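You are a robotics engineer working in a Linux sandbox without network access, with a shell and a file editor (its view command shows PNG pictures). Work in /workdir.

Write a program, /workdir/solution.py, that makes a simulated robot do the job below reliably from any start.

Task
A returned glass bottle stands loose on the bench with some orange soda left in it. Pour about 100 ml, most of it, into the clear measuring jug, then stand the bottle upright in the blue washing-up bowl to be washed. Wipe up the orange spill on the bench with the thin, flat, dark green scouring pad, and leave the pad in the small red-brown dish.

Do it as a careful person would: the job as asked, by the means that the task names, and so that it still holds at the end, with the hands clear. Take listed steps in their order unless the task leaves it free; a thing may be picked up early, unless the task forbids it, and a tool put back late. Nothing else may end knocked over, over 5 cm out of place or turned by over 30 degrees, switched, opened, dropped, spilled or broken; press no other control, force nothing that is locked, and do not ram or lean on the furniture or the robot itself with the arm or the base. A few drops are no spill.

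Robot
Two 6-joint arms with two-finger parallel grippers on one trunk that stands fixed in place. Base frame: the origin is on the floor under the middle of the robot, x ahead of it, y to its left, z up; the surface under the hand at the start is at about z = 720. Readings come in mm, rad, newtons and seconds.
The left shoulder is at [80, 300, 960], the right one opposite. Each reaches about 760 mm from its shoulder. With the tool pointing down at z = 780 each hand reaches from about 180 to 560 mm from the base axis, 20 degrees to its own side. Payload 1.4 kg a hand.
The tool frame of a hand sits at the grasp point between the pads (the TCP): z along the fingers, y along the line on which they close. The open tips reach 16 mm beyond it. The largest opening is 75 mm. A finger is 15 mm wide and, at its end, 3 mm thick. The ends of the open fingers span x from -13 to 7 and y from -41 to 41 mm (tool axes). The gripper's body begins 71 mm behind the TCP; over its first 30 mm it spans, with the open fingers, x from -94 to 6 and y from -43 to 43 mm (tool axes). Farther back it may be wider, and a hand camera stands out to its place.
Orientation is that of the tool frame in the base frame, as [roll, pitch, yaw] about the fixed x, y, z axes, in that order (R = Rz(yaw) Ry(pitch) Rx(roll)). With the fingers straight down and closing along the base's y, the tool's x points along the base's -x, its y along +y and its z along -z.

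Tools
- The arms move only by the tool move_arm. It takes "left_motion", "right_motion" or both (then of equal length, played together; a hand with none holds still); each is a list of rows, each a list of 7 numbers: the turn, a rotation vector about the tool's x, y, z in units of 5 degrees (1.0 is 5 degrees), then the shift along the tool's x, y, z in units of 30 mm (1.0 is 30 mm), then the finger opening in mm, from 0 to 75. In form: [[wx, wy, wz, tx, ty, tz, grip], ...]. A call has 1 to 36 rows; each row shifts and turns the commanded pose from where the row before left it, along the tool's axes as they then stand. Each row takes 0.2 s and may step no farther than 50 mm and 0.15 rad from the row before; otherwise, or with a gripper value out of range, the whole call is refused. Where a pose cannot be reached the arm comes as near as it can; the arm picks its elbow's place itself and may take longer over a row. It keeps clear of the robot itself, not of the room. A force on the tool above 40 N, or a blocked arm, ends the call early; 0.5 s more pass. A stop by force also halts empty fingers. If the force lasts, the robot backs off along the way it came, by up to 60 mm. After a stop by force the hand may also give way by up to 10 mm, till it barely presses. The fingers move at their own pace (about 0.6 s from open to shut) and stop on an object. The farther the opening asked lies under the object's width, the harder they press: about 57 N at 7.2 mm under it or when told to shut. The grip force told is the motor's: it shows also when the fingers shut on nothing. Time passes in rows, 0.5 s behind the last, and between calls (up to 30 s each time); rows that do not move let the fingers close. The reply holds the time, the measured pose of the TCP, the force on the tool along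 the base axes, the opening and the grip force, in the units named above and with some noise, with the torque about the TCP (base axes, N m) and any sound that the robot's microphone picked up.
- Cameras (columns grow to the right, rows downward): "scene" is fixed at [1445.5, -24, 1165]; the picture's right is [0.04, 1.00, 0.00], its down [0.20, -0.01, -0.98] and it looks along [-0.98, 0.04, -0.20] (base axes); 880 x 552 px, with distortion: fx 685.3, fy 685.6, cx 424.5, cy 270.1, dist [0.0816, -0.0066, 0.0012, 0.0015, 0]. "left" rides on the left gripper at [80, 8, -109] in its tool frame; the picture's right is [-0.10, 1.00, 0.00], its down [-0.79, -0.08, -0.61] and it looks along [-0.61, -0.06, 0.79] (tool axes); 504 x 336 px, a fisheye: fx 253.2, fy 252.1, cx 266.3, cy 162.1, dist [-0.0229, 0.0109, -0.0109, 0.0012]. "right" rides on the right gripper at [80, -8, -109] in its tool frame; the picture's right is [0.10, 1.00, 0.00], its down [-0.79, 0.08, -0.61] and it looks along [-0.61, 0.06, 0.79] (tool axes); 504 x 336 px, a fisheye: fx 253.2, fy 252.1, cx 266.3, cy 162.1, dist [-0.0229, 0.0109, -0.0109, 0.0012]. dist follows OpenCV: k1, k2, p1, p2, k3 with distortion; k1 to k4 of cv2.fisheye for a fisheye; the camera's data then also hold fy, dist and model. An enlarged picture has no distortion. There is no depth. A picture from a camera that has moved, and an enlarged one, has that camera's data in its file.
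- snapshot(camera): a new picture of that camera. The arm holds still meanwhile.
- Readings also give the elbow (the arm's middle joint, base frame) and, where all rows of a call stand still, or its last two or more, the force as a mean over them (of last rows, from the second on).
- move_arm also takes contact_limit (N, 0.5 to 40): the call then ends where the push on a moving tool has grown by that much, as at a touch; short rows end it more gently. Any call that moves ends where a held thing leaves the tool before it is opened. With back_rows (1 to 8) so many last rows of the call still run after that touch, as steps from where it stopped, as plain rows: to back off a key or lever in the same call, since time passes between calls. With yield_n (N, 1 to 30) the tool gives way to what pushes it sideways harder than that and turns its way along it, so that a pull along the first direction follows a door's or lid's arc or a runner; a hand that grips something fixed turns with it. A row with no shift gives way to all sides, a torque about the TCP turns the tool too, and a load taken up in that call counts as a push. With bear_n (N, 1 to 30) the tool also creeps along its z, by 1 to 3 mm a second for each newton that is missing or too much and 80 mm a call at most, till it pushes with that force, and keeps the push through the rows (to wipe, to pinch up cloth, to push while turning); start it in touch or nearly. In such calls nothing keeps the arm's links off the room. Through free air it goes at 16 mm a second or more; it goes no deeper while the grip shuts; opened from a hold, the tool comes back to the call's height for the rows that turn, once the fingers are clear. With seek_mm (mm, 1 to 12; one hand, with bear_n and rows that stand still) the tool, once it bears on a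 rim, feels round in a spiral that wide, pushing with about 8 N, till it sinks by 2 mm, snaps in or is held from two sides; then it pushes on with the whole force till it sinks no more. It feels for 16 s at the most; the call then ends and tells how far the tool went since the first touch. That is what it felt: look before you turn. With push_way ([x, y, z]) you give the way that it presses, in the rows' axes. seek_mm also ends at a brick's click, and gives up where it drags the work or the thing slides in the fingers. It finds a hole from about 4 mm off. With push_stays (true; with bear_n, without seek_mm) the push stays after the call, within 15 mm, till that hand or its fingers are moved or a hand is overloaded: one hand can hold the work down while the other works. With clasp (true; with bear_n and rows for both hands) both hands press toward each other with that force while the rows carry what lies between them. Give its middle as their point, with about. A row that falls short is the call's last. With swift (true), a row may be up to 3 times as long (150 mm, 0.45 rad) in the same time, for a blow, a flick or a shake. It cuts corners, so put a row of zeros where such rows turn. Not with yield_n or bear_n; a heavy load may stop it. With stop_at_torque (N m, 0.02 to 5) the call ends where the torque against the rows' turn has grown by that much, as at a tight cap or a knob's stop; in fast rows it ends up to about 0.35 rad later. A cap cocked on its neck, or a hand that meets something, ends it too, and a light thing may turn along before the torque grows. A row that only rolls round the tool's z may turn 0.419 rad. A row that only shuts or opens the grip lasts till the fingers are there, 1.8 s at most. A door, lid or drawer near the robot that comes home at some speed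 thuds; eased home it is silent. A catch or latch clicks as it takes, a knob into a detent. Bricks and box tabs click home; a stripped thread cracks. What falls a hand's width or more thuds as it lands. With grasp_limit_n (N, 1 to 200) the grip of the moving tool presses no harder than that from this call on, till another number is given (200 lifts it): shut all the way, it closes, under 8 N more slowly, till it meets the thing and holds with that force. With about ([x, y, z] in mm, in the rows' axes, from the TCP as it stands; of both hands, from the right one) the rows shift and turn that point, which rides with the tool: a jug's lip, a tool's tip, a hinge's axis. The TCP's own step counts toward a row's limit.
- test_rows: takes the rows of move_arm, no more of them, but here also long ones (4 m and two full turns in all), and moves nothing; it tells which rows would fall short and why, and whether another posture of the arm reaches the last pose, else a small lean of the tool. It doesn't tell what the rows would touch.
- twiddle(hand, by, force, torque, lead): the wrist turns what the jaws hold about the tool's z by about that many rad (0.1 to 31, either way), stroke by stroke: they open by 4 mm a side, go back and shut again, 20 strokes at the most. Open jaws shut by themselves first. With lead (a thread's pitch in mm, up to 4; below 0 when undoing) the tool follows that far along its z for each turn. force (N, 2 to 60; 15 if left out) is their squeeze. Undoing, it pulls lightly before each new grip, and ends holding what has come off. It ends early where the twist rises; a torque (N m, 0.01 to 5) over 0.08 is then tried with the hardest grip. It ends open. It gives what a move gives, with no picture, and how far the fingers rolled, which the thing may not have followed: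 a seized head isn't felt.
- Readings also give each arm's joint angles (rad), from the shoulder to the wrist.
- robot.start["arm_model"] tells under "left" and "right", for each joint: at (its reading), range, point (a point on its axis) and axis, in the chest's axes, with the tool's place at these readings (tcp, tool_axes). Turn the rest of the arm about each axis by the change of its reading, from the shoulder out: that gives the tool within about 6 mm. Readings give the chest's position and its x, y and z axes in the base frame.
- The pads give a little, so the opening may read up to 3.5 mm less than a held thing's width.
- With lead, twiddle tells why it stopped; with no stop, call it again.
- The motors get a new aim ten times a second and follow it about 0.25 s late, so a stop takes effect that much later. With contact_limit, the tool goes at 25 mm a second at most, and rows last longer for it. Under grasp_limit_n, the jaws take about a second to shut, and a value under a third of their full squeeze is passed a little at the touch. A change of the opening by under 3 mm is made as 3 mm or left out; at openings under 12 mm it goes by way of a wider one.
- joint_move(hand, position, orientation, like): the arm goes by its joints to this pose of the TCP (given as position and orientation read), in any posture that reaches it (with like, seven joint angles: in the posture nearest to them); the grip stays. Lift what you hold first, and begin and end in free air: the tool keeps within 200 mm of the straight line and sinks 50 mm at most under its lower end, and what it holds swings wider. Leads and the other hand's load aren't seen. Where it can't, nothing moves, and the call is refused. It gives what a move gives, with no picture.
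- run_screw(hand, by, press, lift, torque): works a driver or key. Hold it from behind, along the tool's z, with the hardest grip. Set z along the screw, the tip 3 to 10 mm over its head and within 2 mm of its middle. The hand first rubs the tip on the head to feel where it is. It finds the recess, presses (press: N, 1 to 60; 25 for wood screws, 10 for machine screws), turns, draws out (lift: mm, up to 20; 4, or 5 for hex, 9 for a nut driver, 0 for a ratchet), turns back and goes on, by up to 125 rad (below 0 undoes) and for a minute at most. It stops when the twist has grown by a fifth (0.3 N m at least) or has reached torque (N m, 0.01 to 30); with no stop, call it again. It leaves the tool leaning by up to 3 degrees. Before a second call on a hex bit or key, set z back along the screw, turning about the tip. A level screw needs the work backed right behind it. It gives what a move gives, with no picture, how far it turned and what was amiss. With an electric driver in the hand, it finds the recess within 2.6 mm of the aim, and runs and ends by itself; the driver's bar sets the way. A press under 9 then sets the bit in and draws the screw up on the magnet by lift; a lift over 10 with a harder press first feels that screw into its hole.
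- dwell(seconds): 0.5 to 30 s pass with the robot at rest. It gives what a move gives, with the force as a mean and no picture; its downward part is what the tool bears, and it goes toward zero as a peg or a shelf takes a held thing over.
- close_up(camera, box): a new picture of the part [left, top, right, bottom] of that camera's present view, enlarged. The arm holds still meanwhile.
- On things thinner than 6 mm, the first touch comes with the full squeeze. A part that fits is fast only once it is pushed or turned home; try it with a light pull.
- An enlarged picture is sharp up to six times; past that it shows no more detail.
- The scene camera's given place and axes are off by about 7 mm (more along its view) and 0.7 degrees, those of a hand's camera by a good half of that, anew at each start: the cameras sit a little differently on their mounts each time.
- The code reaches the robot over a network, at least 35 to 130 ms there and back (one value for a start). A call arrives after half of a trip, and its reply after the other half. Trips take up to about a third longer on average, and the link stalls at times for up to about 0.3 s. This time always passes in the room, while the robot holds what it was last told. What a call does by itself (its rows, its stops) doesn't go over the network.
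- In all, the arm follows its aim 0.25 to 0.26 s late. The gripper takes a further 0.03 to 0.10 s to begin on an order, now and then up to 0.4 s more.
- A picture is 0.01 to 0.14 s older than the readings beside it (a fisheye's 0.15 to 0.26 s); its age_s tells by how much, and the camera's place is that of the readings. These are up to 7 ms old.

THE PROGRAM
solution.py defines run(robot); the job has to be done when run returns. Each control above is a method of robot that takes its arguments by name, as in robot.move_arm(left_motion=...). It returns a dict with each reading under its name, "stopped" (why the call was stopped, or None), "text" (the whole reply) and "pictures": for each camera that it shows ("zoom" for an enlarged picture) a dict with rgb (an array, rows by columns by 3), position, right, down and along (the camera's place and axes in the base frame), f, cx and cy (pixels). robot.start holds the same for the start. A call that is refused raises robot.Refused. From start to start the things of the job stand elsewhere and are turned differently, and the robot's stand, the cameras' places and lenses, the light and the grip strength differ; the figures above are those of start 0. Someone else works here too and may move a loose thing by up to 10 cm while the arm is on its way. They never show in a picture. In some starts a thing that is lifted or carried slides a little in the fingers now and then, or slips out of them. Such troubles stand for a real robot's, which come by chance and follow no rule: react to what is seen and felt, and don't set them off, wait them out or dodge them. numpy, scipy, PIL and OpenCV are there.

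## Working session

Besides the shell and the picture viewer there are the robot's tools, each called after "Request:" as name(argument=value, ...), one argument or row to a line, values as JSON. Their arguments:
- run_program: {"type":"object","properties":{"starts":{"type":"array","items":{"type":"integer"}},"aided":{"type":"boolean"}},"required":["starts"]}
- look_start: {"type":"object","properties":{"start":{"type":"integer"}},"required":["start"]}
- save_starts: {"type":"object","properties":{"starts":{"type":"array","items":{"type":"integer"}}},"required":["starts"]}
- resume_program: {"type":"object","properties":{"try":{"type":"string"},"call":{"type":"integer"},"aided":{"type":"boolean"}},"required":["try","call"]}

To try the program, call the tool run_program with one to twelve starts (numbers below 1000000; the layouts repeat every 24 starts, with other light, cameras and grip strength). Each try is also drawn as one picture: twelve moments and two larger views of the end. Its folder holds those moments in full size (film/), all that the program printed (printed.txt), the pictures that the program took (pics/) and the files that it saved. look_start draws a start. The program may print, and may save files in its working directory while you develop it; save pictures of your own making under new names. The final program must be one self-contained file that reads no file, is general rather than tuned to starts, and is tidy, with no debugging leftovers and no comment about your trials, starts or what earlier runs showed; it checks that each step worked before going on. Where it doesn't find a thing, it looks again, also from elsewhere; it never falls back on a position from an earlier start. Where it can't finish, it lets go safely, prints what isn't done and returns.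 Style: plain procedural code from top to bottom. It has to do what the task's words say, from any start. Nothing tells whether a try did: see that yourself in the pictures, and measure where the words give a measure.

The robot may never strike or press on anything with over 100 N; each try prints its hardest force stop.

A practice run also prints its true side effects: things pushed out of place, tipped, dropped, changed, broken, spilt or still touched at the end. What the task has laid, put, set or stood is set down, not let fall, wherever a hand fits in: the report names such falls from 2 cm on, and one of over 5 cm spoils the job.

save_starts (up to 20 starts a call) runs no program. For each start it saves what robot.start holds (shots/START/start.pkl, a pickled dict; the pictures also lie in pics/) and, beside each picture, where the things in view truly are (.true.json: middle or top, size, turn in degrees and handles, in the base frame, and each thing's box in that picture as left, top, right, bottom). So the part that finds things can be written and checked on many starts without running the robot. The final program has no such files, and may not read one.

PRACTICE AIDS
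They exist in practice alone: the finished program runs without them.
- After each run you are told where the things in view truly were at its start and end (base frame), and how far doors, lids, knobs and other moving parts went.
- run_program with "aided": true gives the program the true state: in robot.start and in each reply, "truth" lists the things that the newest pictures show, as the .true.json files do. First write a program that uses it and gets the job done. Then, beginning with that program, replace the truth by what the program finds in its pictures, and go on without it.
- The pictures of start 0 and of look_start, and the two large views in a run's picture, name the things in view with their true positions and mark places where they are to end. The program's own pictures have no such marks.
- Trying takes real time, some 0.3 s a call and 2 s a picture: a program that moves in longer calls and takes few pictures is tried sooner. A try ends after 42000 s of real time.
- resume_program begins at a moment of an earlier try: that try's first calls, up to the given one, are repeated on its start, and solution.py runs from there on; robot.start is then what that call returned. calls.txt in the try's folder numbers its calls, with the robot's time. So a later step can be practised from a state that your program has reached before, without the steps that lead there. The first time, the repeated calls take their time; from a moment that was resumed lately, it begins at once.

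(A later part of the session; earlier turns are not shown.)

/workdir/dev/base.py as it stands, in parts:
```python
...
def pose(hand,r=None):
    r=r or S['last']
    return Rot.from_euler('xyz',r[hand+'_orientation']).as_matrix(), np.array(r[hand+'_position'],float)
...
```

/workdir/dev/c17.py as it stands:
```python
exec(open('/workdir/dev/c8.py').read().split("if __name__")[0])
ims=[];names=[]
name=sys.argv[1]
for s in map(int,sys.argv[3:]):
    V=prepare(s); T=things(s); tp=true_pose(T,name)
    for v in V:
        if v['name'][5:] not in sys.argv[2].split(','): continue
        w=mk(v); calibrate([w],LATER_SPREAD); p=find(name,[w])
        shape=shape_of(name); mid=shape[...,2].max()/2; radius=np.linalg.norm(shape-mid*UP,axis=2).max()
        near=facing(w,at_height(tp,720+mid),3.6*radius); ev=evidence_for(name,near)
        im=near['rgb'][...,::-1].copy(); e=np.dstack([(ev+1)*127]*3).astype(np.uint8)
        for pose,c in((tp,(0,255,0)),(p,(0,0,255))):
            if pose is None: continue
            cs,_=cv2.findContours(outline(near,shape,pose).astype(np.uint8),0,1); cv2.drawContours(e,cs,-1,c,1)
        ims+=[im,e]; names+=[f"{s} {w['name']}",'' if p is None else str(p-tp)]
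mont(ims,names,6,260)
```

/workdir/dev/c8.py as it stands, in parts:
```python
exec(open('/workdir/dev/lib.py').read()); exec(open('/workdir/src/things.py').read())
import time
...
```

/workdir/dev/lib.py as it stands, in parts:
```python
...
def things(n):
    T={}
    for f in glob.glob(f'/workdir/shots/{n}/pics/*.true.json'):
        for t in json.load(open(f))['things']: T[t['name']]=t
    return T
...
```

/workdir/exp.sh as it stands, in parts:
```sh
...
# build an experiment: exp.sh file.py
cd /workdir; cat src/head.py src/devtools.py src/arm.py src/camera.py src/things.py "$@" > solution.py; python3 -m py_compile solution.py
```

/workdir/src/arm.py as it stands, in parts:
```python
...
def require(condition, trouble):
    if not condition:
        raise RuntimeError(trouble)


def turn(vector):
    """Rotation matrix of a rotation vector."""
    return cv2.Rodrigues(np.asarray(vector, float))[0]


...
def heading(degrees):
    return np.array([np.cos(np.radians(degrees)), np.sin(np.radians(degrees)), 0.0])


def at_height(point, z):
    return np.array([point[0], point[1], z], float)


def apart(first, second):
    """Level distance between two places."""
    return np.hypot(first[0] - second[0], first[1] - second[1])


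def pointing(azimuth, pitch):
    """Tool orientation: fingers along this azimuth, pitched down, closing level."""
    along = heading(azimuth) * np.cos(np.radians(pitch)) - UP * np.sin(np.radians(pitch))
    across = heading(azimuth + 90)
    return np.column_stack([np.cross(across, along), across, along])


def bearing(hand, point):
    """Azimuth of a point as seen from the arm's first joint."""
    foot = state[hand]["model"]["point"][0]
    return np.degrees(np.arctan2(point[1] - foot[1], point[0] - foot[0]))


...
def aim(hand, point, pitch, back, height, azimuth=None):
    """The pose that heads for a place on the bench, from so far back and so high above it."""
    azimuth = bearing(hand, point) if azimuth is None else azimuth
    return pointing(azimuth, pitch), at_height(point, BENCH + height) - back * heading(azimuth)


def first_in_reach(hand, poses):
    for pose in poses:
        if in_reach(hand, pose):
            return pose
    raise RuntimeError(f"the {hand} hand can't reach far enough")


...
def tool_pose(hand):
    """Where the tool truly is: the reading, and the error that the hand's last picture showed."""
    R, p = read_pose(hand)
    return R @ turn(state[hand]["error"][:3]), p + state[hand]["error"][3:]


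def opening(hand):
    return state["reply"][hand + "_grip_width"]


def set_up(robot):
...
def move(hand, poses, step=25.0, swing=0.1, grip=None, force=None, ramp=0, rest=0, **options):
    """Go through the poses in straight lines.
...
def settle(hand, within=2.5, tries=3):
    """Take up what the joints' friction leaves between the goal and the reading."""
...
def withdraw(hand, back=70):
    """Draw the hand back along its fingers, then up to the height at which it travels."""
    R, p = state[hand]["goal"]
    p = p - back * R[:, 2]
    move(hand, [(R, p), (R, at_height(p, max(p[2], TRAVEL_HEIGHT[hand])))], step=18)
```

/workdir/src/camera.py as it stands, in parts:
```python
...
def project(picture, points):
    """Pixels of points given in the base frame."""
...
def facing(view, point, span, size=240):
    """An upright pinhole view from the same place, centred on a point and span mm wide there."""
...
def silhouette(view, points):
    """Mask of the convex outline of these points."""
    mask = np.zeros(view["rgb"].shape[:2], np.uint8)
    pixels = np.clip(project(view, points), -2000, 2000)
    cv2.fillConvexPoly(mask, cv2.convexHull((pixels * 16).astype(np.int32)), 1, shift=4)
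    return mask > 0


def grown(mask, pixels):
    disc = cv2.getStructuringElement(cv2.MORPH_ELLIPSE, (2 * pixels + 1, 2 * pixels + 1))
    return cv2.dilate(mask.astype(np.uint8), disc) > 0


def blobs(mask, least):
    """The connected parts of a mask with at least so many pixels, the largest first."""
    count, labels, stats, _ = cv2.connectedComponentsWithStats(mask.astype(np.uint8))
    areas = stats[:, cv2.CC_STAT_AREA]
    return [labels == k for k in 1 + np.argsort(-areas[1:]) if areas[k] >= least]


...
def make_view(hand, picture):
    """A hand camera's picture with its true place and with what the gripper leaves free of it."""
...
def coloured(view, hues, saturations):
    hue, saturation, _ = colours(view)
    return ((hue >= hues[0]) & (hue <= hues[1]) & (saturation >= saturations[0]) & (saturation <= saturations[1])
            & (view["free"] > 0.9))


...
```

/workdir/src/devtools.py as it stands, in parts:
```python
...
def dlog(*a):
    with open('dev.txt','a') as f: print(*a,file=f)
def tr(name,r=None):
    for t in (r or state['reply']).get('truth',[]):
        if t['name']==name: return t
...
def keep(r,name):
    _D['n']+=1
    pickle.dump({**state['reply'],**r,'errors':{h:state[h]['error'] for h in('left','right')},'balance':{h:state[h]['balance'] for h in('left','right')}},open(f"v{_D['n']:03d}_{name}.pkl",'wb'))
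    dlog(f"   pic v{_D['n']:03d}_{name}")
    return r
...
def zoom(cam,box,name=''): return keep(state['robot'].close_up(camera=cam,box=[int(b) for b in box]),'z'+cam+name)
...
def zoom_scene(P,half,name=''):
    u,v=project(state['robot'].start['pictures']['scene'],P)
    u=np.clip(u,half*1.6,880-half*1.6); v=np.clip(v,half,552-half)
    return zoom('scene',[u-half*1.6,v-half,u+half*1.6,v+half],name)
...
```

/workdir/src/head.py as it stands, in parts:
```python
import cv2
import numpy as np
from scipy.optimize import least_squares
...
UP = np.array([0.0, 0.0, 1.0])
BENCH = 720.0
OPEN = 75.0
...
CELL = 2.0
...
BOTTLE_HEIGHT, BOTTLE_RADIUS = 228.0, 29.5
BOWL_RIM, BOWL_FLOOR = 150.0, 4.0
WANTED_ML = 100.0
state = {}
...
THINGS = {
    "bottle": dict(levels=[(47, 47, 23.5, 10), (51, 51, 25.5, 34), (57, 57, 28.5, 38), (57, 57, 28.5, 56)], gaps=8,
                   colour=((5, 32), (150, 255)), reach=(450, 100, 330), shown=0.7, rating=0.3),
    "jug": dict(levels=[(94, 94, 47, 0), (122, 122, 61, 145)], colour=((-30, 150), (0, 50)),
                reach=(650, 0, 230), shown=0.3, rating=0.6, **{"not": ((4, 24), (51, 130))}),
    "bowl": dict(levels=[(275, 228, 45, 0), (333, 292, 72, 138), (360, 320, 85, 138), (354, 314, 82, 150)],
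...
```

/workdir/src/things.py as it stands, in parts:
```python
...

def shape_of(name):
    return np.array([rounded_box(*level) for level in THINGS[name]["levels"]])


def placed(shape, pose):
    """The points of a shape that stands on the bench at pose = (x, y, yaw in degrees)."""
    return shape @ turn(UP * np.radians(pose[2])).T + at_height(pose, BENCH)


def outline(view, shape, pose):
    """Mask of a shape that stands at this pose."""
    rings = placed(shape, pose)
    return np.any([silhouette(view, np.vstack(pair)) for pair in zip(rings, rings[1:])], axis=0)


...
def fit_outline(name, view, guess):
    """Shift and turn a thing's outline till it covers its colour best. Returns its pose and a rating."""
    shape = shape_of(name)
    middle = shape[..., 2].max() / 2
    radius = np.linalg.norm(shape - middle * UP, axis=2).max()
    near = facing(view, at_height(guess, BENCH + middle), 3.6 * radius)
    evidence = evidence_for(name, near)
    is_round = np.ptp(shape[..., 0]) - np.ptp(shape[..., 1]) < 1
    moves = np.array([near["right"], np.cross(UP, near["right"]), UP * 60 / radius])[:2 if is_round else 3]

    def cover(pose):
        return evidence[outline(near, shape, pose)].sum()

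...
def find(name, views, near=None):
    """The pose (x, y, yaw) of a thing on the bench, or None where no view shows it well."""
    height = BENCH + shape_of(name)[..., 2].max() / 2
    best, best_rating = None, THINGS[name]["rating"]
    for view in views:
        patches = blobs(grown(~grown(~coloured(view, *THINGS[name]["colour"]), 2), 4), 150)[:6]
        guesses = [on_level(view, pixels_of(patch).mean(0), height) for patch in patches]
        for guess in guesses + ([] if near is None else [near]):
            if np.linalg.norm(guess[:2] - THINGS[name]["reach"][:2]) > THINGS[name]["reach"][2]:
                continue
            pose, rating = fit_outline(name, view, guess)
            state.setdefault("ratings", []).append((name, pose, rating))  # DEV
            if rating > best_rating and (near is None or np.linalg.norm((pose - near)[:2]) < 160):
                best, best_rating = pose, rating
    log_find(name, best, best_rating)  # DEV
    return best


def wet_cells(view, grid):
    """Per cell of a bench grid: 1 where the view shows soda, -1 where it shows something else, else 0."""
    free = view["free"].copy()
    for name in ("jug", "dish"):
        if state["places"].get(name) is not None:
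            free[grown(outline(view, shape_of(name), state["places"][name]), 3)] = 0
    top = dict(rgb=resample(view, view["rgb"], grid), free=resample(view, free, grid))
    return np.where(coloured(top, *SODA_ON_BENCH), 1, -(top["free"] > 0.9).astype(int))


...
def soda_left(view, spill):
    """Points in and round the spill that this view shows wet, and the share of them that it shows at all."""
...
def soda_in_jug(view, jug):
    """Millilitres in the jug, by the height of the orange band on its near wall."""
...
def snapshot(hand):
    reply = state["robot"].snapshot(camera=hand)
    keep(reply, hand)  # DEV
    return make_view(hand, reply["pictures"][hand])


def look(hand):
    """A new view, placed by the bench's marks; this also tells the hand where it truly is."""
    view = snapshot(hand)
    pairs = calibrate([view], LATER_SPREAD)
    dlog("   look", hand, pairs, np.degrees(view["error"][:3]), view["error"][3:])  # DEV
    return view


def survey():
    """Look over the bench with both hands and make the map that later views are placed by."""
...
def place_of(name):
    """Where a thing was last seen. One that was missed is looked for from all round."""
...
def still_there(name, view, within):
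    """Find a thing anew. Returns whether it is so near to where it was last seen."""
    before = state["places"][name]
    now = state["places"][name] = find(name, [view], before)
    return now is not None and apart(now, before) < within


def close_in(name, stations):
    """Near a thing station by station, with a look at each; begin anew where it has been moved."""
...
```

View /workdir/dev/m.png

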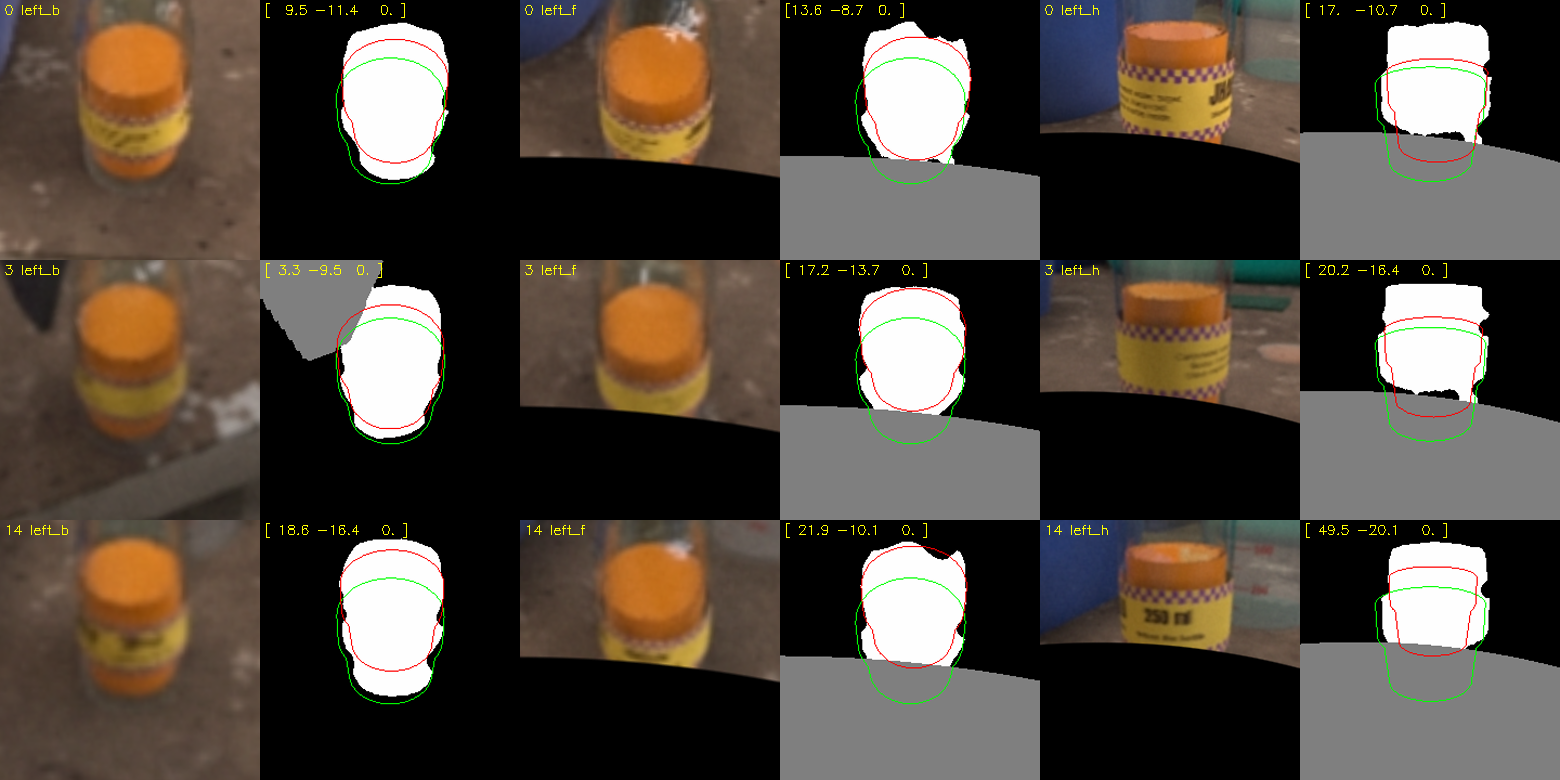

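```bash
cd /workdir; python3 - <<'E'
s=open('src/things.py').read()
s=s.replace('''def outline(view, shape, pose):
    """Mask of a shape that stands at this pose."""
    rings = placed(shape, pose)
    return np.any([silhouette(view, np.vstack(pair)) for pair in zip(rings, rings[1:])], axis=0)
''','''def outline(view, name, pose):
    """Mask of a thing that stands at this pose. Of the bottle it is the near side of the label."""
    rings = placed(shape_of(name), pose)
    mask = np.any([silhouette(view, np.vstack(pair)) for pair in zip(rings, rings[1:])], axis=0)
    return mask & ~silhouette(view, rings[-1]) if name == "bottle" else mask
''')
s=s.replace("outline(near, shape, pose)","outline(near, name, pose)").replace("outline(view, shape_of(name), ","outline(view, name, ")
s=s.replace('''def shape_of(name):''','''@functools.lru_cache(maxsize=None)
def shape_of(name):''')
s=s.replace("middle = shape[..., 2].max() / 2","middle = shape[[0, -1], 0, 2].mean()").replace("BENCH + shape_of(name)[..., 2].max() / 2","BENCH + shape_of(name)[[0, -1], 0, 2].mean()")
s=s.replace("blobs(grown(~grown(~coloured(view, *THINGS[name][\"colour\"]), 2), 4), 150)","blobs(grown(~grown(~coloured(view, *THINGS[name][\"colour\"]), 1), 3), 150)")
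open('src/things.py','w').write(s)
s=open('src/head.py').read()
s=s.replace("import cv2\n","import functools\n\nimport cv2\n",1)
s=s.replace("(47, 47, 23.5, 10), (51, 51, 25.5, 34), (57, 57, 28.5, 38), (57, 57, 28.5, 56)], gaps=8,","(56, 56, 28, 38), (56, 56, 28, 63)], gaps=8,").replace("colour=((5, 32), (150, 255)), reach=(450","colour=((19, 34), (130, 255)), reach=(450")
open('src/head.py','w').write(s)
s=open('dev/c17.py').read()
s=s.replace("outline(near,shape,pose)","outline(near,name,pose)").replace("shape[...,2].max()/2","shape[[0,-1],0,2].mean()")
open('dev/c17.py','w').write(s)
E
python3 dev/c17.py bottle left_b,left_f,left_h 0 3 14 >/dev/null;  python3 dev/c8.py 0 3 14 1 8 23 2>&1 | grep -oE "^start [0-9]+|^.*bottle [^|]*" | awk '{printf "%s %s %s; ",$1,$4,$5}'
```

```text
start  ; right_start 2,-1 r0.67; left_b 0,-3 r0.61; left_c 0,-2 r0.57; left_f -0,-3 r0.66; left_h 4,-4 r0.84; left_i 10,-5 r0.67; right_a 1,-5 r0.50; right_c 1,-3 r0.57; right_d 1,1 r0.75; right_e -1,9 r0.68; right_f 1,-0 r0.72; right_g 4,17 r0.64; start  ; left_start 1,-2 r0.76; left_a 1,-2 r0.65; left_b 1,-2 r0.63; left_c 0,-1 r0.67; left_f 0,-2 r0.83; left_h 3,-4 r0.91; left_i 8,-7 r0.86; right_a 0,-2 r0.64; right_b 0,0 r0.34; right_c -0,-1 r0.72; right_f -1,0 r0.75; right_g -1,16 r0.69; right_h 0,-2 r0.72; start  ; right_start 3,-2 r0.85; left_b 2,-4 r0.43; left_c 2,-5 r0.57; left_h -1,-3 r0.91; left_i 9,-5 r0.92; right_a 2,-3 r0.81; right_c 2,-2 r0.82; right_d 3,-2 r0.82; right_e 3,3 r0.86; right_f 3,-4 r0.81; right_i 3,-4 r0.82; start  ; left_start 2,3 r0.80; left_a 1,4 r0.68; left_b 2,4 r0.72; left_i 6,3 r0.73; right_c 3,5 r0.69; right_f 1,5 r0.80; right_g 1,27 r0.84; right_h 2,4 r0.75; start  ; left_start -1,1 r0.67; left_b -2,2 r0.32; left_c -2,1 r0.44; left_i 5,-3 r0.74; right_a -1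,2 r0.85; right_c -0,3 r0.85; right_f -1,5 r0.84; right_g -1,26 r0.89; right_h -1,3 r0.88; start  ; left_start 2,2 r0.69; right_start -0,6 r0.69; left_a 1,2 r0.58; left_c 1,3 r0.54; left_d 0,3 r0.63; left_e -0,4 r0.55; left_f -0,4 r0.66; left_h 2,2 r0.90; left_i 7,-0 r0.81; right_a -1,5 r0.41; right_b -0,3 r0.51; right_c -1,2 r0.68; right_d 1,3 r0.76; right_e 1,11 r0.75; right_f 1,3 r0.81; right_h -1,2 r0.55; 
```

View /workdir/dev/m.png

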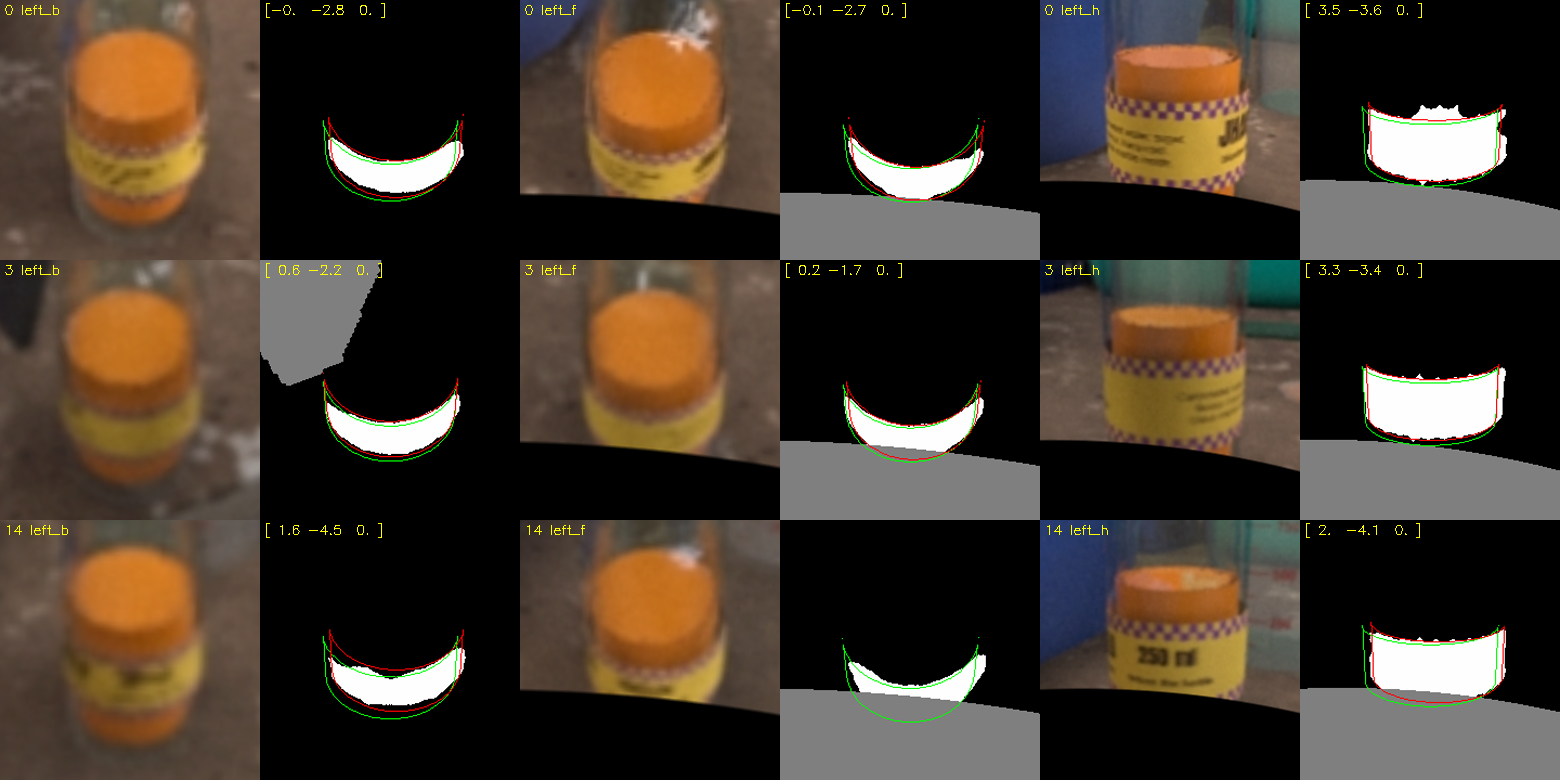

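```bash
cd /workdir; sed -i 's/(56, 56, 28, 38), (56, 56, 28, 63)/(58, 58, 29, 40), (58, 58, 29, 64)/' src/head.py
cat > src/job.py <<'E'


# --------------------------------------------------------------- the bottle

def take_bottle(stations, pitch, height, widths, weight):
    """Grip the standing bottle at this height and lift it a little."""
    bottle = close_in("bottle", stations)
    settle("left")
    R, p = first_in_reach("left", [aim("left", bottle, pitch + more, 0, height) for more in (0, 3, -5)])
    move("left", [(R, p)], step=12)
    settle("left")
    move("left", [], grip=0, rest=4)
    require(widths[0] < opening("left") < widths[1], "the fingers missed the bottle")
    R_held, p_held = tool_pose("left")
    state["left"]["load"] = (placed(BOTTLE_SHAPE, at_height(p_held, 0)) - p_held) @ R_held
    state["hold"] = dict(pitch=np.degrees(np.arcsin(-R[2, 2])), height=p_held[2] - BENCH, home=p_held)
    move("left", [(R, p + 60 * UP)], step=12, force=-weight * UP, ramp=5)
    require(opening("left") > widths[0], "the bottle slipped out")
    dev_bottle("lifted")  # DEV


def bottle_at(place, height, back=0, lean=0):
    """The hand's pose that holds the bottle upright with its foot so high above a place on the bench."""
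    return aim("left", place, state["hold"]["pitch"] + lean, back, state["hold"]["height"] + height)


def stand_bottle(place, floor):
    """Lower the bottle till the floor bears it, let go and draw the hand back."""
    move("left", [bottle_at(place, floor + 25)], step=15)
    settle("left")
    dev_bottle("over floor")  # DEV
    R, p = bottle_at(place, floor)
    move("left", [(R, p - 3 * UP)], step=6)
    move("left", [], force=0.5 * UP, ramp=5, rest=2)
    dev_bottle("on floor")  # DEV
    reached = tool_pose("left")[1]
    require(abs(reached[2] - p[2]) < 20 and apart(reached, p) < 25, "the bottle doesn't stand on the floor")
    move("left", [], grip=OPEN, force=np.zeros(3), ramp=1, rest=3)
    state["left"]["load"], state["places"]["bottle"] = None, at_height(reached, 0)
    dev_bottle("let go")  # DEV
    move("left", [(R, p - 75 * R[:, 2])], step=12)
    state["left"]["trim"] = np.zeros(6)


def way_to_pour(jug):
    """Poses that tip the bottle to the right till its mouth is over the jug and no soda runs yet."""
    upright = pointing(0, state["hold"]["pitch"])
    tipped = turn(heading(0) * np.radians(80))
    p = at_height(jug, BENCH + MOUTH_HEIGHT) - (BOTTLE_HEIGHT - state["hold"]["height"]) * tipped @ UP
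    return [(turn(heading(0) * np.radians(tilt)) @ upright, p - back * heading(0) + rise * UP)
            for tilt, back, rise in ((30, 110, 80), (65, 50, 50), (76, 0, 17), (80, 0, 0))]


def rolled(pose, degrees):
    """The left hand's pose after its last joint alone has turned by so much."""
    R, p = pose
    R_read = R @ turn(-state["left"]["error"][:3])
    pivot, T = p + R_read @ WRIST_AXIS, turn(R_read[:, 2] * np.radians(degrees))
    return T @ R, pivot + T @ (p - pivot)


def read_jug(view):
    """Millilitres in the jug, from an enlarged picture of the part of this view that shows its foot."""
    jug = place_of("jug")
    column, row = project(view, at_height(jug, BENCH + 15))
    box = [int(column - 60), int(row - 60), int(column + 60), int(row + 60)]
    reply = state["robot"].close_up(camera="right", box=box)
    keep(reply, "zright")  # DEV
    return soda_in_jug(make_view("right", reply["pictures"]["zoom"]), jug)


def pour_by_level(start, view):
    """Tip the bottle degree by degree, more slowly as the jug's level nears the amount wanted."""
    roll, poured = 0.0, read_jug(view)
    for _ in range(4):
        if poured > WANTED_ML - 7:
            break
        flow, idle = 0.0, 0
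        while poured + flow * POUR_LAG < WANTED_ML - 1 and idle < 6:
            if flow < np.clip((WANTED_ML - poured) / 5, 2, 6):
                idle += roll >= MOST_ROLL
                roll = min(roll + 1, MOST_ROLL)
            then, before = state["reply"]["time"], poured
            move("left", [rolled(start, roll)], swing=0.06)
            poured = read_jug(view)
            flow = max(0.0, 0.5 * flow + 0.5 * (poured - before) / (state["reply"]["time"] - then))
            dlog("   pour", roll, round(poured), round(flow, 1))  # DEV
        dev_bottle("poured")  # DEV
        move("left", [rolled(start, -3)], rest=10)
        roll, poured = max(roll - 3, 0), read_jug(view)
        dlog("   calm", round(poured, 1))  # DEV
    return poured


def pour_soda():
    close_in("jug", [JUG_LOOKOUT])
    take_bottle([(62, 110, 290), (34, 70, 137)], pitch=22, height=92, widths=(50, 63), weight=5.4)
    home = state["hold"]["home"]
    state["way back"] = [bottle_at(home, 190, lean=8)]
    move("left", [bottle_at(home, 100), state["way back"][0]], step=15)
    for _ in range(4):
        if not still_there("jug", look("right"), 12):
            close_in("jug", [JUG_LOOKOUT])
        way = way_to_pour(place_of("jug"))
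        move("left", way, step=15, swing=0.06)
        settle("left")
        if still_there("jug", look("right"), 12):
            break
        move("left", way[2::-1], step=15, swing=0.06)
        place_of("jug")
    else:
        raise RuntimeError("the jug doesn't stay in its place")
    dev_pour("ready")  # DEV
    move("right", [aim("right", place_of("jug"), *JUG_CLOSE)], step=18)
    settle("right")
    poured = pour_by_level(way[-1], look("right")) if not DEV_DRY else 100
    dev_pour("done")  # DEV
    move("right", [aim("right", place_of("jug"), *JUG_LOOKOUT)], step=18)
    dev_pour("after")  # DEV
    move("left", [*way[2::-1], *state["way back"], bottle_at(home, 100)], step=15, swing=0.06,
         force=(poured / 100 * (not DEV_DRY) - 5.4) * UP, ramp=3)
    stand_bottle(home, 0)
    withdraw("left", back=0)
    print(f"The jug holds {poured:.0f} ml.")
    require(abs(poured - WANTED_ML) < 20, f"the jug holds {poured:.0f} ml")


def put_bottle_in_bowl():
    close_in("bowl", [(55, 340, 320)])
    take_bottle([(62, 110, 290), (50, 130, 215), (38, 60, 232)][:2], pitch=34, height=197, widths=(26, 44), weight=4.4 + DEV_DRY)
    home, clear = state["hold"]["home"], BOWL_RIM + 25
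    move("left", [first_in_reach("left", [bottle_at(home, clear, back) for back in (0, 30, 60, 90)])], step=18)
    for _ in range(4):
        move("left", [bottle_at(place_of("bowl"), clear, back=330, lean=16)], step=18, swing=0.06, rest=2)
        if still_there("bowl", look("left"), 25):
            break
    else:
        raise RuntimeError("the bowl doesn't stay in its place")
    bowl = place_of("bowl")
    spot = at_height(bowl, 0) - 85 * heading(bearing("left", bowl))
    move("left", [bottle_at(spot, clear, back=160)], step=18, swing=0.06)
    settle("left", within=5)
    dev_bottle("before rim"); find("bowl", [look("left")], bowl)  # DEV
    move("left", [first_in_reach("left", [bottle_at(spot, clear, back=50, lean=lean) for lean in (0, -4, -8, -12)])], step=15, rest=1)
    dev_bottle("over bowl"); find("bowl", [look("left")], bowl)  # DEV
    move("left", [bottle_at(spot, 70, back=15)], step=15)
    stand_bottle(spot, BOWL_FLOOR)
    withdraw("left", back=50)
    move("left", [aim("left", spot, 55, 200, 320)], rest=2)
    view = look("left")
    seal = facing(view, at_height(state["places"]["bottle"], BENCH + BOWL_FLOOR + 207), 50)
    dlog("   seal", coloured(seal, (5, 20), (120, 255)).mean())  # DEV
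    require(coloured(seal, (5, 20), (120, 255)).mean() > 0.03, "the bottle doesn't stand upright in the bowl")


# ------------------------------------------------------------------ the pad

def take_pad():
    """Press the open fingers on the pad and pinch it up."""
    if state["right"]["load"] is not None:
        return
    pad = close_in("pad", [(56, 70, 130), (48, 35, 60)])
    move("right", [aim("right", pad, 48, 12, 35)])
    settle("right")
    move("right", [aim("right", pad, 48, 10, 20)], step=6, rest=2)
    move("right", [], force=6 * UP, ramp=4, rest=2)
    move("right", [], grip=0, rest=3)
    state["right"]["load"], state["pad turn"] = PAD_BUNCH, pad[2] - bearing("right", pad)
    move("right", [aim("right", pad, 48, 30, 70)], step=10, force=np.zeros(3), ramp=3, rest=1)
    state["places"]["pad"] = None
    green = coloured(dict(snapshot("right"), free=1.0), *THINGS["pad"]["colour"])
    dlog("   pad held", opening("right"), green.sum())  # DEV
    require(opening("right") > 1.5, "the fingers missed the pad")


def watch(place):
    """Bring the left hand to where it overlooks the bench from this place on to the right."""
    spot = at_height(place, 0) + [-20, 190, 0]
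    move("left", [aim("left", spot, 58, 0, 210, azimuth=-80)], rest=2)
    return look("left")


def wipe_over(wet):
    """Press the pad on the middle of these wet points and rub round their outline in widening loops."""
    middle, dish = wet.mean(0), place_of("dish")
    azimuth = bearing("right", middle)
    directions = np.array([heading(angle) for angle in range(0, 360, 30)])
    extent = np.maximum(((wet - middle) @ directions.T).max(0), 20)
    rim = placed(shape_of("dish")[-1], dish)[:, :2]
    path = []
    for share in (0.5, 0.9, 0.9, 0.5):
        for direction, reach in zip(directions, extent):
            while reach > 5 and cdist([(middle + share * reach * direction)[:2]], rim).min() < 35:
                reach -= 4
            path.append(aim("right", middle + share * reach * direction, 53, 0, 20, azimuth))
    move("right", [aim("right", middle, 53, 0, 60)], step=18)
    settle("right")
    move("right", [aim("right", middle, 53, 0, 20)], step=6)
    move("right", [], force=4 * UP, ramp=3, rest=4)
    move("right", [*path, aim("right", middle, 53, 0, 20)], step=12)
    move("right", [aim("right", middle, 53, 0, 85)], step=10, force=np.zeros(3), ramp=2)
    require(opening("right") > 1.5, "the pad slipped out")


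def wipe_spill():
    spill = place_of("spill")
    view = watch(spill.mean(0))
    still_there("dish", view, 15)
    wet, _ = soda_left(view, spill)
    dlog("   spill", len(spill) * 4, spill.mean(0), "now", len(wet) * 4, wet.mean(0))  # DEV
    place_of("dish")
    take_pad()
    wet = np.vstack([wet, spill])
    for _ in range(4):
        wipe_over(wet)
        move("right", [aim("right", spill.mean(0) - [0, 110, 0], 53, 0, 85)], step=18, rest=1)
        wet, shown = soda_left(look("left"), spill)
        dlog("   wet", len(wet) * 4, shown); dev_spill(spill)  # DEV
        if len(wet) * CELL ** 2 < 60 and shown > 0.6:
            return
        wet = wet if len(wet) else spill
    raise RuntimeError("some soda is left on the bench")


def over_dish(dish, height):
    """The pose that holds the pad along the dish, so high above the bench."""
    azimuth = (dish[2] - state["pad turn"] + 125) % 180 - 125
    return first_in_reach("right", [aim("right", dish, 65, 0, height, np.clip(azimuth, -limit, 40))
                                    for limit in (105, 90, 75, 60, 30)])


def put_pad_in_dish():
    take_pad()
    for _ in range(4):
        move("right", [over_dish(place_of("dish"), 90)], step=18, rest=2)
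        look("right")
        if still_there("dish", look("left"), 12):
            break
    else:
        raise RuntimeError("the dish doesn't stay in its place")
    dish = place_of("dish")
    move("right", [over_dish(dish, 65)])
    settle("right")
    move("right", [over_dish(dish, 25)], step=6)
    move("right", [], force=1.5 * UP, ramp=2, rest=2)
    dev_pad("down")  # DEV
    move("right", [], grip=45, rest=3)
    state["right"]["load"] = None
    move("right", [over_dish(dish, 70)], step=8, force=np.zeros(3), ramp=2)
    R, p = over_dish(dish, 150)
    move("right", [(R, p - 50 * np.cross(R[:, 1], UP))], grip=OPEN, rest=2)
    dev_pad("left")  # DEV
    near = facing(look("right"), at_height(dish, BENCH + 15), 300)
    green, red = (coloured(near, *THINGS[name]["colour"]) for name in ("pad", "dish"))
    inside = outline(near, "dish", dish)
    dlog("   in dish", (green | red)[inside].mean(), green[inside].mean(), grown(inside, 6)[green].mean())  # DEV
    if not ((green | red)[inside].mean() > 0.7 and green[inside].mean() > 0.25 and grown(inside, 6)[green].mean() > 0.8):
        state["places"]["dish"] = None
        raise RuntimeError("the pad doesn't lie in the dish")


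# ------------------------------------------------------------------ the job

def run(robot):
    set_up(robot)
    survey()
    dev_survey()  # DEV
    for step in DEV_STEPS:
        dlog("=====", step, state["reply"]["time"])  # DEV
        globals()[step]()
E
cat >> src/head.py <<'E'

# Stations as (pitch, distance back, height above the bench, azimuth).
JUG_LOOKOUT = (50, 190, 180, 45)
JUG_CLOSE = (42, 170, 52, 45)
MOUTH_HEIGHT = 236.0
WRIST_AXIS = np.array([-43.0, 0, 0])
MOST_ROLL = 36.0
POUR_LAG = 1.0
BOTTLE_SHAPE = np.array([(36 * np.cos(a), 36 * np.sin(a), z) for a in np.arange(0, 6.2, 0.4) for z in (-8, 200)])
PAD_BUNCH = np.array([(x, y, z) for x in (-30, 50) for y in (-35, 35) for z in (0, 35)], float)
E
cat >> src/devtools.py <<'E'
def dev_bottle(tag):
    t=tr('spare bottle')
    if t is None: return
    R,p=tool_pose('left'); dlog('   BOTTLE',tag,t['centre'],'tilt',t['tilt'],'foot/top',t['foot_top_z'],'in tool',R.T@(np.array(t['centre'])-p))
def dev_survey():
    s=state['places']['spill']; dlog('spill',None if s is None else (len(s)*4,s.mean(0)))
def dev_pour(tag):
    if not DEV_PICS: return
    look('left'); v=look('right'); find('jug',[v],state['places']['jug'])
    if tag=='ready': zoom_scene(at_height(state['places']['jug'],850)+[0,60,0],130,'_'+tag)
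    if tag=='after': dlog('   high read',read_jug(v))
def dev_spill(spill):
    if not DEV_PICS: return
    u,v=project(snapshot('left'),spill.mean(0)); v=max(v,60); zoom('left',[u-60,v-60,u+60,v+60],'_spill')
def dev_pad(tag):
    t=tr('scouring pad'); d=tr('soap dish')
    if t and d: dlog('   PAD',tag,t['centre'],t.get('top_z'),t.get('lies_open'),'dish',d['centre'],d['yaw'])
    if DEV_PICS: snapshot('left')
E
cat > exp.sh <<'E'
#!/bin/bash
# dev build: exp.sh DRY(0/1) PICS(0/1) steps...
cd /workdir; d=$1; p=$2; shift 2
(cat src/head.py src/devtools.py; echo "DEV_DRY=$d; DEV_PICS=$p; DEV_STEPS='$*'.split()"; cat src/arm.py src/camera.py src/things.py src/job.py) > solution.py; python3 -m py_compile solution.py; python3 -m pyflakes solution.py 2>/dev/null | head
E
./exp.sh 1 1 pour_soda put_bottle_in_bowl
```

```text
(no output)
```

Request:
run_program(
  starts=[2,3],
  aided=true,
)

```text
start 2: the program crashed; ended at 34 s after 24 calls; force stops 0; side effects: loose bottle is still touched; picture: runs/017_start2/film.png
truly, at the start (base frame, mm): spare bottle middle [494.0, 117.0, 834.0], turned -132.0 degrees; measuring jug middle [676.0, -73.0, 792.0], turned 43.0 degrees; washing up bowl middle [806.0, 170.0, 795.0], turned -45.0 degrees; scouring pad middle [689.0, -245.0, 723.0], its own corners [[714.0, -169.0, 723.0], [614.0, -245.0, 723.0], [663.0, -319.0, 725.0], [762.0, -244.0, 723.0]], 100% lying open; soap dish middle [408.0, -301.0, 735.0], turned 146.0 degrees; clean bottle middle [388.0, -526.0, 842.0], turned 83.0 degrees; clean bottle middle [325.0, -559.0, 842.0], turned -36.0 degrees; marble opener middle [258.0, -498.0, 729.0], turned -176.0 degrees; clean bottle middle [421.0, -588.0, 842.0], turned 111.0 degrees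; clean bottle middle [359.0, -620.0, 842.0], turned -13.0 degrees; clean bottle middle [454.0, -649.0, 842.0], turned 124.0 degrees; clean bottle middle [394.0, -682.0, 842.0], turned -57.0 degrees; clean bottle middle [487.0, -708.0, 842.0], turned 122.0 degrees; clean bottle middle [331.0, -714.0, 842.0], turned -65.0 degrees; clean bottle crate middle [379.0, -729.0, 895.0], turned -61.0 degrees; clean bottle middle [425.0, -743.0, 842.0], turned -14.0 degrees
truly, at the end (base frame, mm): spare bottle middle [490.0, 120.0, 834.0], turned -132.0 degrees; measuring jug middle [676.0, -73.0, 792.0], turned 43.0 degrees; washing up bowl middle [806.0, 170.0, 795.0], turned -45.0 degrees; scouring pad middle [689.0, -245.0, 723.0], its own corners [[714.0, -169.0, 723.0], [614.0, -245.0, 723.0], [663.0, -319.0, 725.0], [762.0, -244.0, 723.0]], 100% lying open; soap dish middle [408.0, -301.0, 735.0], turned 146.0 degrees; clean bottle middle [388.0, -526.0, 842.0], turned 83.0 degrees; clean bottle middle [421.0, -588.0, 842.0], turned 111.0 degrees; clean bottle middle [325.0, -559.0, 842.0], turned -36.0 degrees; marble opener middle [258.0, -498.0, 729.0], turned -176.0 degrees; clean bottle middle [454.0, -649.0, 842.0], turned 124.0 degrees; clean bottle middle [359.0, -620.0, 842.0], turned -13.0 degrees
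Traceback (most recent call last):
  File "solution.py", line 1013, in run
    globals()[step]()
    ~~~~~~~~~~~~~~~^^
  File "solution.py", line 840, in pour_soda
    take_bottle([(62, 110, 290), (34, 70, 137)], pitch=22, height=92, widths=(50, 63), weight=5.4)
    ~~~~~~~~~~~^^^^^^^^^^^^^^^^^^^^^^^^^^^^^^^^^^^^^^^^^^^^^^^^^^^^^^^^^^^^^^^^^^^^^^^^^^^^^^^^^^^
  File "solution.py", line 760, in take_bottle
    move("left", [(R, p + 60 * UP)], step=12, force=-weight * UP, ramp=5)
    ~~~~^^^^^^^^^^^^^^^^^^^^^^^^^^^^^^^^^^^^^^^^^^^^^^^^^^^^^^^^^^^^^^^^^
  File "solution.py", line 304, in move
    raise RuntimeError(f"the {hand} arm stopped: {reply['stopped']}")
RuntimeError: the left arm stopped: stopped in row 10 (left hand): the held thing left the tool; the commanded pose is now the measured one

start 3: the program crashed; ended at 124 s after 80 calls; force stops 0; side effects: loose bottle is still touched; picture: runs/017_start3/film.png
truly, at the start (base frame, mm): spare bottle middle [401.0, 91.0, 834.0], turned 43.0 degrees; measuring jug middle [591.0, -40.0, 792.0], turned 148.0 degrees; washing up bowl middle [771.0, 205.0, 795.0], turned -45.0 degrees; scouring pad middle [654.0, -210.0, 723.0], its own corners [[679.0, -134.0, 723.0], [579.0, -209.0, 723.0], [627.0, -283.0, 725.0], [727.0, -208.0, 723.0]], 100% lying open; soap dish middle [470.0, -327.0, 735.0], turned 93.0 degrees; clean bottle middle [353.0, -490.0, 842.0], turned 83.0 degrees; clean bottle middle [290.0, -524.0, 842.0], turned -36.0 degrees; clean bottle middle [385.0, -553.0, 842.0], turned 111.0 degrees; marble opener middle [223.0, -463.0, 729.0], turned -176.0 degrees; clean bottle middle [324.0, -585.0, 842.0], turned -13.0 degrees; clean bottle middle [419.0, -614.0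, 842.0], turned 124.0 degrees; clean bottle middle [358.0, -647.0, 842.0], turned -57.0 degrees; clean bottle middle [452.0, -673.0, 842.0], turned 122.0 degrees; clean bottle middle [295.0, -679.0, 842.0], turned -65.0 degrees; clean bottle crate middle [343.0, -694.0, 895.0], turned -61.0 degrees; clean bottle middle [390.0, -707.0, 842.0], turned -14.0 degrees
truly, at the end (base frame, mm): spare bottle middle [459.0, 235.0, 992.0], turned 76.0 degrees; measuring jug middle [591.0, -40.0, 792.0], turned 148.0 degrees; washing up bowl middle [771.0, 205.0, 795.0], turned -45.0 degrees; scouring pad middle [654.0, -210.0, 723.0], its own corners [[679.0, -134.0, 723.0], [579.0, -209.0, 723.0], [627.0, -283.0, 725.0], [727.0, -208.0, 723.0]], 100% lying open; soap dish middle [470.0, -327.0, 735.0], turned 93.0 degrees; clean bottle middle [353.0, -490.0, 842.0], turned 83.0 degrees; clean bottle middle [385.0, -553.0, 842.0], turned 111.0 degrees; clean bottle middle [290.0, -524.0, 842.0], turned -36.0 degrees; marble opener middle [223.0, -463.0, 729.0], turned -176.0 degrees; clean bottle middle [324.0, -585.0, 842.0], turned -13.0 degrees; clean bottle middle [419.0, -614.0, 842.0], turned 124.0 degrees
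The jug holds 100 ml.
Traceback (most recent call last):
  File "solution.py", line 1013, in run
    globals()[step]()
    ~~~~~~~~~~~~~~~^^
  File "solution.py", line 881, in put_bottle_in_bowl
    raise RuntimeError("the bowl doesn't stay in its place")
RuntimeError: the bowl doesn't stay in its place
```

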